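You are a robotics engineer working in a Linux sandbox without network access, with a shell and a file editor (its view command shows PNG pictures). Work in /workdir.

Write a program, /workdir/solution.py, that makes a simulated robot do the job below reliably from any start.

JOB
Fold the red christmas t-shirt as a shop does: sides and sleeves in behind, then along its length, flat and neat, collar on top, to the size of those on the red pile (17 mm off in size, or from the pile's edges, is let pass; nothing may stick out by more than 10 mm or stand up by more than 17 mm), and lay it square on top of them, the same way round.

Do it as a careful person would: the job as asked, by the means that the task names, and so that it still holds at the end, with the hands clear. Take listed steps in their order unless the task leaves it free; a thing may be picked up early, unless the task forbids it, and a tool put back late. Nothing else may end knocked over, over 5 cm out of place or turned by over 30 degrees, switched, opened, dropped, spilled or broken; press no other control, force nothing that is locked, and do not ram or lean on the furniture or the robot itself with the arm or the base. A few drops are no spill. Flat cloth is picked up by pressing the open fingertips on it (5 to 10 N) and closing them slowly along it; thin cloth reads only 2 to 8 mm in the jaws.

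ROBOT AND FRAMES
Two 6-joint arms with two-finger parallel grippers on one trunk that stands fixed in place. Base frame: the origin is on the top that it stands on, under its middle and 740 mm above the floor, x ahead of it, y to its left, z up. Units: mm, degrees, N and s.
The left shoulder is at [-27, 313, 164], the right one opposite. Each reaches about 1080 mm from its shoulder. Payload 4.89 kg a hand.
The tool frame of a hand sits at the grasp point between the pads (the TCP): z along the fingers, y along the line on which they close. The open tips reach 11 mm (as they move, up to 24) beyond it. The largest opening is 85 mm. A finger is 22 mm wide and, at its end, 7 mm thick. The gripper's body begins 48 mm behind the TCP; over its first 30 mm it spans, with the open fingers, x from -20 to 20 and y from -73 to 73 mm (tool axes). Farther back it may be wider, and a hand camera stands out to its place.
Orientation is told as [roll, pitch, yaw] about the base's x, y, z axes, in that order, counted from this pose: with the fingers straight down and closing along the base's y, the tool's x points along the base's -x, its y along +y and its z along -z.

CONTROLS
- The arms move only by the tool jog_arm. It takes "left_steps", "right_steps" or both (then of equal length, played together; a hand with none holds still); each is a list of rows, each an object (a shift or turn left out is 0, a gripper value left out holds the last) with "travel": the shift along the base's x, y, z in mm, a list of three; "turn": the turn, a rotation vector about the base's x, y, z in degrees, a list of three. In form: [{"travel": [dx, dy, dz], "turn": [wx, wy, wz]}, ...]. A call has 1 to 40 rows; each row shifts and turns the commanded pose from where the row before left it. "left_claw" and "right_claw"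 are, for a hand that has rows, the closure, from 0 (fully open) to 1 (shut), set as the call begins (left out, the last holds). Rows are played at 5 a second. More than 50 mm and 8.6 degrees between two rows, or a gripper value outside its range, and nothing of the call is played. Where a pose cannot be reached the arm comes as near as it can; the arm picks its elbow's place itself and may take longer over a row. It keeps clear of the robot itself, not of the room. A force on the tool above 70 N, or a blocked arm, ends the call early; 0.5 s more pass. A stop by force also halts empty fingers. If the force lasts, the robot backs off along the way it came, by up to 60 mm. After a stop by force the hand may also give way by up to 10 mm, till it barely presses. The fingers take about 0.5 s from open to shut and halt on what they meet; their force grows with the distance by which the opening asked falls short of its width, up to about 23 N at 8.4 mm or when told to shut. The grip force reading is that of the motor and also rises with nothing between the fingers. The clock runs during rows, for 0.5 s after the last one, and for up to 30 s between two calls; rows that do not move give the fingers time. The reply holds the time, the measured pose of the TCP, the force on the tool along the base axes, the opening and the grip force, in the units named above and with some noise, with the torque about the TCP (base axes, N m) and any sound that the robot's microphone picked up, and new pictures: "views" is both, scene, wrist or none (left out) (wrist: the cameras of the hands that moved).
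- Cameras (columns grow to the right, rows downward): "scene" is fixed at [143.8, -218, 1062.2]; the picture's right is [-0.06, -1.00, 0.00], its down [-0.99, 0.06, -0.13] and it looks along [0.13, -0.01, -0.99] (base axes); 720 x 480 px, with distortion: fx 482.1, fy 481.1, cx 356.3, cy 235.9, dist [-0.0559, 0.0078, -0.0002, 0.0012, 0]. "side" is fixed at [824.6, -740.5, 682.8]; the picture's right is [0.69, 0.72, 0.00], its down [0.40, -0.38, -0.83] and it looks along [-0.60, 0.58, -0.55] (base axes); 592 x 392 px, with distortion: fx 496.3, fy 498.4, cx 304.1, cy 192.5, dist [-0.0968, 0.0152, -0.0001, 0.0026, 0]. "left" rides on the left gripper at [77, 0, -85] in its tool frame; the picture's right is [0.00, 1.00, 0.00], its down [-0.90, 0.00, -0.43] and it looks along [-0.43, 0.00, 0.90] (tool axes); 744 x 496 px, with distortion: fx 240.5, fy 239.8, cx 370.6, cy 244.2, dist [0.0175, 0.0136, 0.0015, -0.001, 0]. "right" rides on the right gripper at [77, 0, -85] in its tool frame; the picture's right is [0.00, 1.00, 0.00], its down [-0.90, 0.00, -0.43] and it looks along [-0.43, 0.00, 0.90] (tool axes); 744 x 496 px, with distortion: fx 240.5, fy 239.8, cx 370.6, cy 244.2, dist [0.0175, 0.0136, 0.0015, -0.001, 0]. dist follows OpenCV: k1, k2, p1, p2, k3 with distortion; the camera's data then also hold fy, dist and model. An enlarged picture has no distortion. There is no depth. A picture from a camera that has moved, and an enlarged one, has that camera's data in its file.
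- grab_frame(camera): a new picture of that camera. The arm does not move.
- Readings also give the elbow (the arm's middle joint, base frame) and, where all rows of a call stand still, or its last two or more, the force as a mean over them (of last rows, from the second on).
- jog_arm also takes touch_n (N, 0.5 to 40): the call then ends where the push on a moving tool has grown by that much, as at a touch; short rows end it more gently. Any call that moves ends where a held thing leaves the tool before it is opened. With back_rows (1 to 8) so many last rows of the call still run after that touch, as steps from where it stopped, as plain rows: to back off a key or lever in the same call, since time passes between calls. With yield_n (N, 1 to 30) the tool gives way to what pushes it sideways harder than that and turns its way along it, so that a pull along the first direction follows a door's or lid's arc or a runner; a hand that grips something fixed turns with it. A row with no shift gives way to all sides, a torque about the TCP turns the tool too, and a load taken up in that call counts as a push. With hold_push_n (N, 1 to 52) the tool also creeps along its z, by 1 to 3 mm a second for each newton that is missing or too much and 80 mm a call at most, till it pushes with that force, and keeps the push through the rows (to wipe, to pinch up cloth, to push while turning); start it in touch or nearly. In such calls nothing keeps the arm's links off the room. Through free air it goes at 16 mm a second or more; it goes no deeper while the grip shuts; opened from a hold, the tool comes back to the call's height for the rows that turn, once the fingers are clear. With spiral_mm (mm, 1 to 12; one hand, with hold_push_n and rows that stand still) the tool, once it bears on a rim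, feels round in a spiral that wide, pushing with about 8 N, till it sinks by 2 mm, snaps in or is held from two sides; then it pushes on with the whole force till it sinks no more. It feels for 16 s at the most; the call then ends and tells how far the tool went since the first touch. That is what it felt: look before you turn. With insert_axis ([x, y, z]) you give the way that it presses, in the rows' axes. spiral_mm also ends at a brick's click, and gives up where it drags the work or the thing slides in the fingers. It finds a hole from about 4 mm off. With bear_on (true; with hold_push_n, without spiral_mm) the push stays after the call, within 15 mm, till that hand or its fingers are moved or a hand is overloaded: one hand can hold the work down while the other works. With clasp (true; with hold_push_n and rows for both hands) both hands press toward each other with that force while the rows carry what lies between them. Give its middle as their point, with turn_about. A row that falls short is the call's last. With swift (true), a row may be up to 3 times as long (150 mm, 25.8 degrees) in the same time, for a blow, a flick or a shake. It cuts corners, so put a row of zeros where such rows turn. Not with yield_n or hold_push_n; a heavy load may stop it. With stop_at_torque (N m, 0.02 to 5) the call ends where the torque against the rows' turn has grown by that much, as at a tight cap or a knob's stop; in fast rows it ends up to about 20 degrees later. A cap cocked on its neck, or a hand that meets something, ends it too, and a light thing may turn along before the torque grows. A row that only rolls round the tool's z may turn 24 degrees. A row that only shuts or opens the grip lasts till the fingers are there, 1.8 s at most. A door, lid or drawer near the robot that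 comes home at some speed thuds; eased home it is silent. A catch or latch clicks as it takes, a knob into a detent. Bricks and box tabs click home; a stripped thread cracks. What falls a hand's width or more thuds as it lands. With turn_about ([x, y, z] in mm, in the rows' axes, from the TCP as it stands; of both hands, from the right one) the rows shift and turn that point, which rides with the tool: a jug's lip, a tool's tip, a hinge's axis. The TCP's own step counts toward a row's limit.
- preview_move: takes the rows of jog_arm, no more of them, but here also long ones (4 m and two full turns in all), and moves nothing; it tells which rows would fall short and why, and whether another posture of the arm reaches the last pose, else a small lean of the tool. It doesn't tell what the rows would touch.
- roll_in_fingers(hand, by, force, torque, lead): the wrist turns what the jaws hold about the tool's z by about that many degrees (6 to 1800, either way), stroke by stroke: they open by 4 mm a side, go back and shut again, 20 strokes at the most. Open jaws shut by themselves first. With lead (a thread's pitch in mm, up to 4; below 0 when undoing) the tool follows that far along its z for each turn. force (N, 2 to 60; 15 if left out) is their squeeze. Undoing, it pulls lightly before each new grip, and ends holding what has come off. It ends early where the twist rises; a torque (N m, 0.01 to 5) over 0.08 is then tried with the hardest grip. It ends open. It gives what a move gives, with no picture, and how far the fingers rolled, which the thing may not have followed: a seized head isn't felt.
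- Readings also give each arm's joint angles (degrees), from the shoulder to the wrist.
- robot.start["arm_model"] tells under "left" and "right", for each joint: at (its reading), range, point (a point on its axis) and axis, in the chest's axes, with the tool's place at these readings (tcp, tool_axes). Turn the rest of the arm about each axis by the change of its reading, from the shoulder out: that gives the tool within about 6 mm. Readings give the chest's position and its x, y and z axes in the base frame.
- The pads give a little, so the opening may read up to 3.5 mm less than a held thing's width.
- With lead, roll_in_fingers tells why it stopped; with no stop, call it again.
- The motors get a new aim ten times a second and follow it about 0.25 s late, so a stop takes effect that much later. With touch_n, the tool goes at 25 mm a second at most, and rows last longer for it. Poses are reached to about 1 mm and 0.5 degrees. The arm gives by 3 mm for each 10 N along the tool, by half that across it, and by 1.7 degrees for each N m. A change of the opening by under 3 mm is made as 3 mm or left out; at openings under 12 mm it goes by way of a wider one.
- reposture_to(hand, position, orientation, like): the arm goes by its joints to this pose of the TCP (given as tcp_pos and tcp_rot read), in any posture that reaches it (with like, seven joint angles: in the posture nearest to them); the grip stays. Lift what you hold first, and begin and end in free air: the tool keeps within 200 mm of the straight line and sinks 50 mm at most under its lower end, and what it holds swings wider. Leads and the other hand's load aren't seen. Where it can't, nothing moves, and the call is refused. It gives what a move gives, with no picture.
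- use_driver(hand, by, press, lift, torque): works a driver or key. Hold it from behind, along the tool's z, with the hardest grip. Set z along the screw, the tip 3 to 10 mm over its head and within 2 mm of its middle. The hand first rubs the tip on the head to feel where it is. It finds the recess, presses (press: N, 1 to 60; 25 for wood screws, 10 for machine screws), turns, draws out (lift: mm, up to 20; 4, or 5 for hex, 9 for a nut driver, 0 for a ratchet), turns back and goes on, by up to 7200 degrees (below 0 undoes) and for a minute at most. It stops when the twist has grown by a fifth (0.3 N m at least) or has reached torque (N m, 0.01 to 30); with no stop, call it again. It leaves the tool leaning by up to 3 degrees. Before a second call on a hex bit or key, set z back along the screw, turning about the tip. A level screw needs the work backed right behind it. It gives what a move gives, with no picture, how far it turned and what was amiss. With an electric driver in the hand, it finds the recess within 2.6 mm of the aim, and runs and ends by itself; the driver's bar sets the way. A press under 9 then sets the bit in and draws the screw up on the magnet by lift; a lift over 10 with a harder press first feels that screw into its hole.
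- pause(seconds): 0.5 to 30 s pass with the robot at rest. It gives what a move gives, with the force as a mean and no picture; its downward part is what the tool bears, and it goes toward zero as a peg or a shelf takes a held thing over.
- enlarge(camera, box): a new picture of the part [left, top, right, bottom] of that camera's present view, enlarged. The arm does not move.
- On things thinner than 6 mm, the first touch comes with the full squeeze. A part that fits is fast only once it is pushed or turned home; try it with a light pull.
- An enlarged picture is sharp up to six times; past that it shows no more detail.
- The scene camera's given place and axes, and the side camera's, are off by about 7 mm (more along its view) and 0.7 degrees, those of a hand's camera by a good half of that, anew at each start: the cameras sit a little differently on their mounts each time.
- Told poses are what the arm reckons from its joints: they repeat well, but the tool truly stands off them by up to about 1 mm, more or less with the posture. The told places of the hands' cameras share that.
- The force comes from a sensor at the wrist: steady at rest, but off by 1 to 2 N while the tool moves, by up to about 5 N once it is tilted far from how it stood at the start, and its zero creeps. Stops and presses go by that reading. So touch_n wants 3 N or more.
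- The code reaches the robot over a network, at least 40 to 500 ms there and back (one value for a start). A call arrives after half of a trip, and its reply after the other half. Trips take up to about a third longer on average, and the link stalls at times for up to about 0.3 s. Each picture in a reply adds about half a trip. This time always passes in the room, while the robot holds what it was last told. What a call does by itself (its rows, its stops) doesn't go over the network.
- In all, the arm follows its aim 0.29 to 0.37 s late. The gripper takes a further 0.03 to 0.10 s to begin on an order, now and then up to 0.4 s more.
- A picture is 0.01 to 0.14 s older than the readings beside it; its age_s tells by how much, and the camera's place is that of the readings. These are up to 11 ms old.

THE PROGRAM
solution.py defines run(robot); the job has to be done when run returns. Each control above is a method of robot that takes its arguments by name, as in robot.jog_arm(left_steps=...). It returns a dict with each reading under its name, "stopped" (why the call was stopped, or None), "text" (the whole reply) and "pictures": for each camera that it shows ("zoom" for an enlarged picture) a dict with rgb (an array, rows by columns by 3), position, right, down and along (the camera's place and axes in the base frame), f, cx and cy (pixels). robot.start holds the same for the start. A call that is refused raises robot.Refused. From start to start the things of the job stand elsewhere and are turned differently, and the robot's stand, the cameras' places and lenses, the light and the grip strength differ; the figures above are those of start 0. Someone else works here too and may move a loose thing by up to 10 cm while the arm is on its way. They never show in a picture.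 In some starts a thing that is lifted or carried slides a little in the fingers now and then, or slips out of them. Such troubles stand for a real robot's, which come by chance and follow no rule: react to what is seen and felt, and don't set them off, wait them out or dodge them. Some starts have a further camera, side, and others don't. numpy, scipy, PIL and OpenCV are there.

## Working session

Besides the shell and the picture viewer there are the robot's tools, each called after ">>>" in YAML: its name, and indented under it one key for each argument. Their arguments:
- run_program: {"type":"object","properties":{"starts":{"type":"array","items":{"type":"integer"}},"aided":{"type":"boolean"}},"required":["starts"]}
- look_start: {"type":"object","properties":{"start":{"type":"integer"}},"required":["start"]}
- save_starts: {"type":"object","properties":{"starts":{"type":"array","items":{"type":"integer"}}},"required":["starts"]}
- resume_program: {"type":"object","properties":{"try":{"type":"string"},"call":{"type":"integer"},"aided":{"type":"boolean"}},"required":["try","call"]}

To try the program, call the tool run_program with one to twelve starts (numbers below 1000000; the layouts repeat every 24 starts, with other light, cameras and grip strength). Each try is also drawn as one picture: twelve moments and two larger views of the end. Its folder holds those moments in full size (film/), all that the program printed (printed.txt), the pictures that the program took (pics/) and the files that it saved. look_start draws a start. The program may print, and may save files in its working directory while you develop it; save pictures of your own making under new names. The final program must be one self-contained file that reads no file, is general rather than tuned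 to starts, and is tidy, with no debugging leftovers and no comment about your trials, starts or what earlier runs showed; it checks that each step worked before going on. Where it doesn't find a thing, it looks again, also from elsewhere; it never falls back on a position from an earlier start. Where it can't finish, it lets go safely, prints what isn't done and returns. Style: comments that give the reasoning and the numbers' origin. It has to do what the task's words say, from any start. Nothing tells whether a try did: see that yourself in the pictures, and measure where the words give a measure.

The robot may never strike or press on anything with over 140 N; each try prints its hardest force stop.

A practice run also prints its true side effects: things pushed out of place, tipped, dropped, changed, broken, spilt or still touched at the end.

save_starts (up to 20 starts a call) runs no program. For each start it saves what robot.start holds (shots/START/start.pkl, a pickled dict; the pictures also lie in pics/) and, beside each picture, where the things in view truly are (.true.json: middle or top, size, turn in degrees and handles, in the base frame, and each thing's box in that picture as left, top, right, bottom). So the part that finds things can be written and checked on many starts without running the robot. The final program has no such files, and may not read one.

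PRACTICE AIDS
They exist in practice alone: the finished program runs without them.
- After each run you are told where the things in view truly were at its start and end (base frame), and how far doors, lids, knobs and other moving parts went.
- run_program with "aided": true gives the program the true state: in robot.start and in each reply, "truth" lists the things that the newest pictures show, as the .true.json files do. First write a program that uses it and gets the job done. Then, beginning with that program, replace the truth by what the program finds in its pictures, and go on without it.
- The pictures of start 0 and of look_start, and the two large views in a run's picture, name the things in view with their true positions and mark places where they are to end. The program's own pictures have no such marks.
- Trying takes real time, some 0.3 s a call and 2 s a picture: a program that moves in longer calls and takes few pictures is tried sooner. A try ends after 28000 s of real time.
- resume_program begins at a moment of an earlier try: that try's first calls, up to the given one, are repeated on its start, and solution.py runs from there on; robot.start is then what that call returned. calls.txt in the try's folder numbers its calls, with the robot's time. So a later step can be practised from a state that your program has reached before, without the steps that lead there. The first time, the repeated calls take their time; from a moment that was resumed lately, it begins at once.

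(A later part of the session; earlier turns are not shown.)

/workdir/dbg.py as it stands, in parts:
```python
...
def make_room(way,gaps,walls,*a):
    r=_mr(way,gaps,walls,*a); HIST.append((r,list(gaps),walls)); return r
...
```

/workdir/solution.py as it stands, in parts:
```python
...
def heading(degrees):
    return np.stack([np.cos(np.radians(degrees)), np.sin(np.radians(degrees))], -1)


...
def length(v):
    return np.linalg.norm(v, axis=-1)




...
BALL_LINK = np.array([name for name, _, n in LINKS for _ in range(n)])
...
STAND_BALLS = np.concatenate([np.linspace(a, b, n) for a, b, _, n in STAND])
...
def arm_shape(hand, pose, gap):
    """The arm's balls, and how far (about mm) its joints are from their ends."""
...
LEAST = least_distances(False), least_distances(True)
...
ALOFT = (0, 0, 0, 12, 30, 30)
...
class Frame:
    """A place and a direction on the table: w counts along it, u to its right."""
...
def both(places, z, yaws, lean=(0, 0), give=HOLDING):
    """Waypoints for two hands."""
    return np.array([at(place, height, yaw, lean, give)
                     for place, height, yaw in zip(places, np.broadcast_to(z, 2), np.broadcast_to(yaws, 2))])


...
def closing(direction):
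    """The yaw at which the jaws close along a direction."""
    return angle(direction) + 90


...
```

View /workdir/v/m.png

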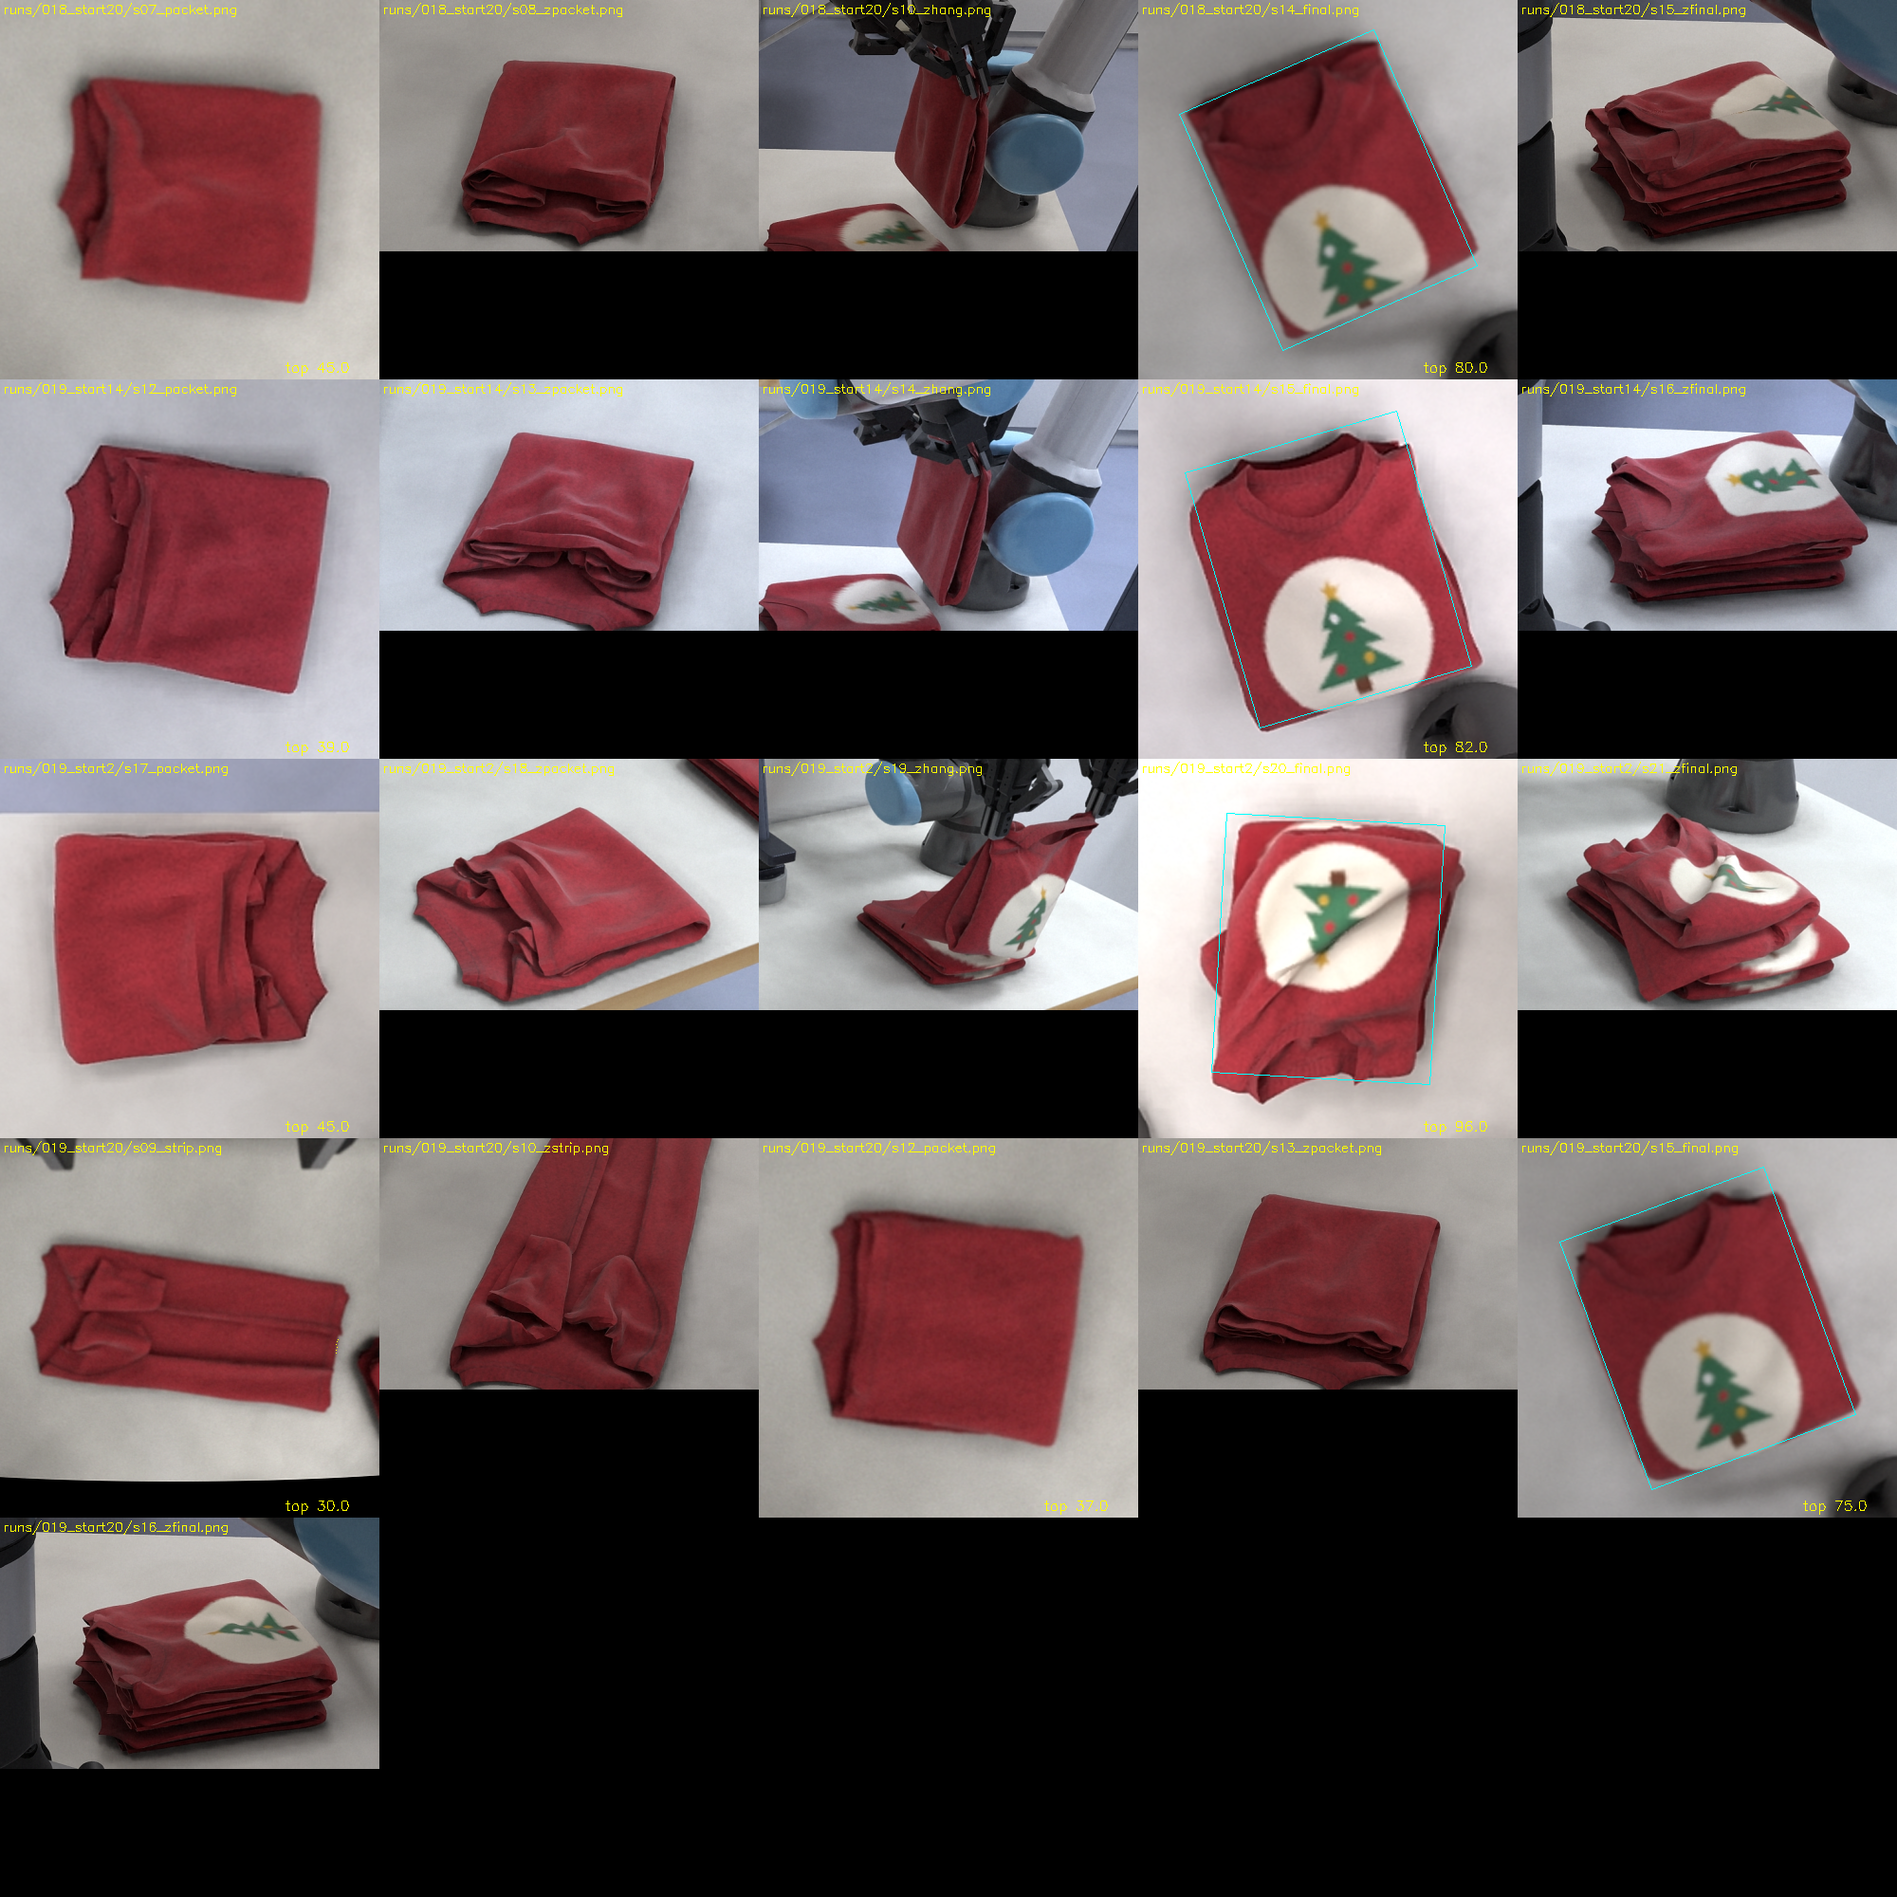

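```bash
cd /workdir; cat dbg.py | head -30; grep -n "PILES=" t2.py | cut -c1-120; cat > t18.py <<'E'
import sys,os,numpy as np
os.makedirs('/tmp/f_start0',exist_ok=True); src=open('solution.py').read(); dbg=open('dbg.py').read(); os.chdir('/tmp/f_start0'); exec(src)
walls=[(np.array([1.0,0,0]),590),(np.array([-1.0,0,0]),205.0)]
def tight(p,loaded):
    b=np.concatenate([arm_shape(h,p[h],6)[0] for h in (0,1)]); o=np.r_[b,STAND_BALLS]
    d=length(b[:,None]-o[None])-LEAST[loaded]; nm=[f'L{x}' for x in BALL_LINK]+[f'R{x}' for x in BALL_LINK]+['stand']*len(STAND_BALLS); r={}
    for k in np.argsort(d.ravel())[:60]:
        i,j=divmod(k,d.shape[1]); r.setdefault(nm[i]+'-'+nm[j],round(d[i,j]))
    return {k:v for k,v in r.items() if v<14},[arm_shape(h,p[h],6)[1].min().round() for h in (0,1)]
rng=np.random.default_rng(0)
for q in ((119,-204,-63),(81,-209,-75),(131,-200,-81)):
  f=Frame(q[:2],heading(q[2]+90.))
  for half,hang,ahead in ((78,185,-8),(62,185,0),(62,165,8)):
    res=[]
    for t in range(14):
        yaw=closing(f.axis); pl=f(np.array([-half,half]),-112+ahead)
        way=np.array([both(pl,42+hang,yaw+180*rng.integers(-1,1,2),give=ALOFT)]); w0=way[0,:,:6].copy()
        way[0,:,4:6]=rng.uniform(-10,55,(2,2))
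        p,c,r=make_room(way,[6,6],walls,True)
        res.append((min(r,8)*10-length(p[0,:,4:]).sum()/4,r,p[0]))
    _,r,p=max(res,key=lambda x:x[0]); print(q,half,hang,ahead,round(r),np.round(p).astype(int).tolist(),tight(p,True))
E
OMP_NUM_THREADS=1 python3 t18.py
```

```text
def explain(poses,gaps,walls):
    out=[]
    names=['L'+n for n in BALL_LINK]+['R'+n for n in BALL_LINK]+['baseL']*3+['baseR']*3+['post']*6+['pole']*18
    for k,p in enumerate(poses):
        sh=[arm_shape(h,p[h],gaps[h]) for h in (0,1)]; b=np.r_[sh[0][0],sh[1][0]]; o=np.r_[b,STAND_BALLS]
        d=length(b[:,None]-o)-LEAST[1]; i,j=np.unravel_index(d.argmin(),d.shape); w=[(d.min(),names[i]+'-'+names[j])]
        for h in (0,1): w.append((sh[h][1].min(),'LR'[h]+['far','near','roll','swing'][sh[h][1].argmin()]))
        for n,off in walls: e=off-b@n-np.tile(BALL_RADIUS,2); w.append((e.min(),names[e.argmin()]+'-wall'))
        m=min(w); out.append(f"   {k} {np.round(p).astype(int).tolist()} {m[0]:.0f} {m[1]}")
    return '\n'.join(out)
_mr=make_room; HIST=[]
def make_room(way,gaps,walls,*a):
    r=_mr(way,gaps,walls,*a); HIST.append((r,list(gaps),walls)); return r
_ch=Arms.choose
def ch(s,*a,**k):
    HIST.clear(); c=None
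    try:
        c=_ch(s,*a,**k); return c
    finally:
        if (c is None or c.cost>P.get('show',999)) and HIST:
            r,g,w=min(HIST,key=lambda h:h[0][1]); print(traceback.extract_stack()[-2].name,[(round(h[0][1]),round(h[0][2])) for h in HIST]); print(explain(r[0],g,w))
Arms.choose=ch
_mv=Arms.move
def mv(s,*a,**k):
    try: _mv(s,*a,**k)
    except Trouble: r,g,w=HIST[-1]; print(explain(r[0],g,w)); raise
Arms.move=mv
7:PILES={3:(154,201,117),10:(119,-204,-63),12:(277,292,75),15:(131,-200,-81),17:(110,-215,-88),22:(126,-223,-105),0:(128
(119, -204, -63) 78 185 -8 8 [[-23, -189, 227, 115, 72, 45], [47, -328, 227, 117, -11, 51]] ({'Rfinger-stand': 8}, [np.float64(14.0), np.float64(181.0)])
(119, -204, -63) 62 185 0 14 [[-9, -200, 227, -63, 47, 4], [47, -310, 227, -63, -22, 13]] ({}, [np.float64(199.0), np.float64(49.0)])
(119, -204, -63) 62 165 8 14 [[-2, -196, 207, -63, 35, 63], [54, -306, 207, 117, -11, 47]] ({}, [np.float64(198.0), np.float64(183.0)])
(81, -209, -75) 78 185 -8 14 [[-55, -165, 227, 105, 47, -7], [-15, -315, 227, -75, -10, 0]] ({}, [np.float64(14.0), np.float64(28.0)])
(81, -209, -75) 62 185 0 14 [[-43, -178, 227, 97, 40, 13], [-11, -298, 227, 105, -10, 2]] ({}, [np.float64(14.0), np.float64(163.0)])
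(81, -209, -75) 62 165 8 14 [[-36, -176, 207, 101, 45, 15], [-3, -296, 207, 105, -13, -3]] ({}, [np.float64(14.0), np.float64(163.0)])
(131, -200, -81) 78 185 -8 14 [[0, -142, 227, -81, 21, 19], [25, -296, 227, 99, -18, 2]] ({}, [np.float64(190.0), np.float64(164.0)])
(131, -200, -81) 62 185 0 14 [[11, -156, 227, 99, 40, 3], [30, -279, 227, -79, -18, 16]] ({}, [np.float64(28.0), np.float64(14.0)])
(131, -200, -81) 62 165 8 14 [[19, -155, 207, -81, 24, 9], [38, -278, 207, -80, -20, 3]] ({}, [np.float64(193.0), np.float64(17.0)])
```

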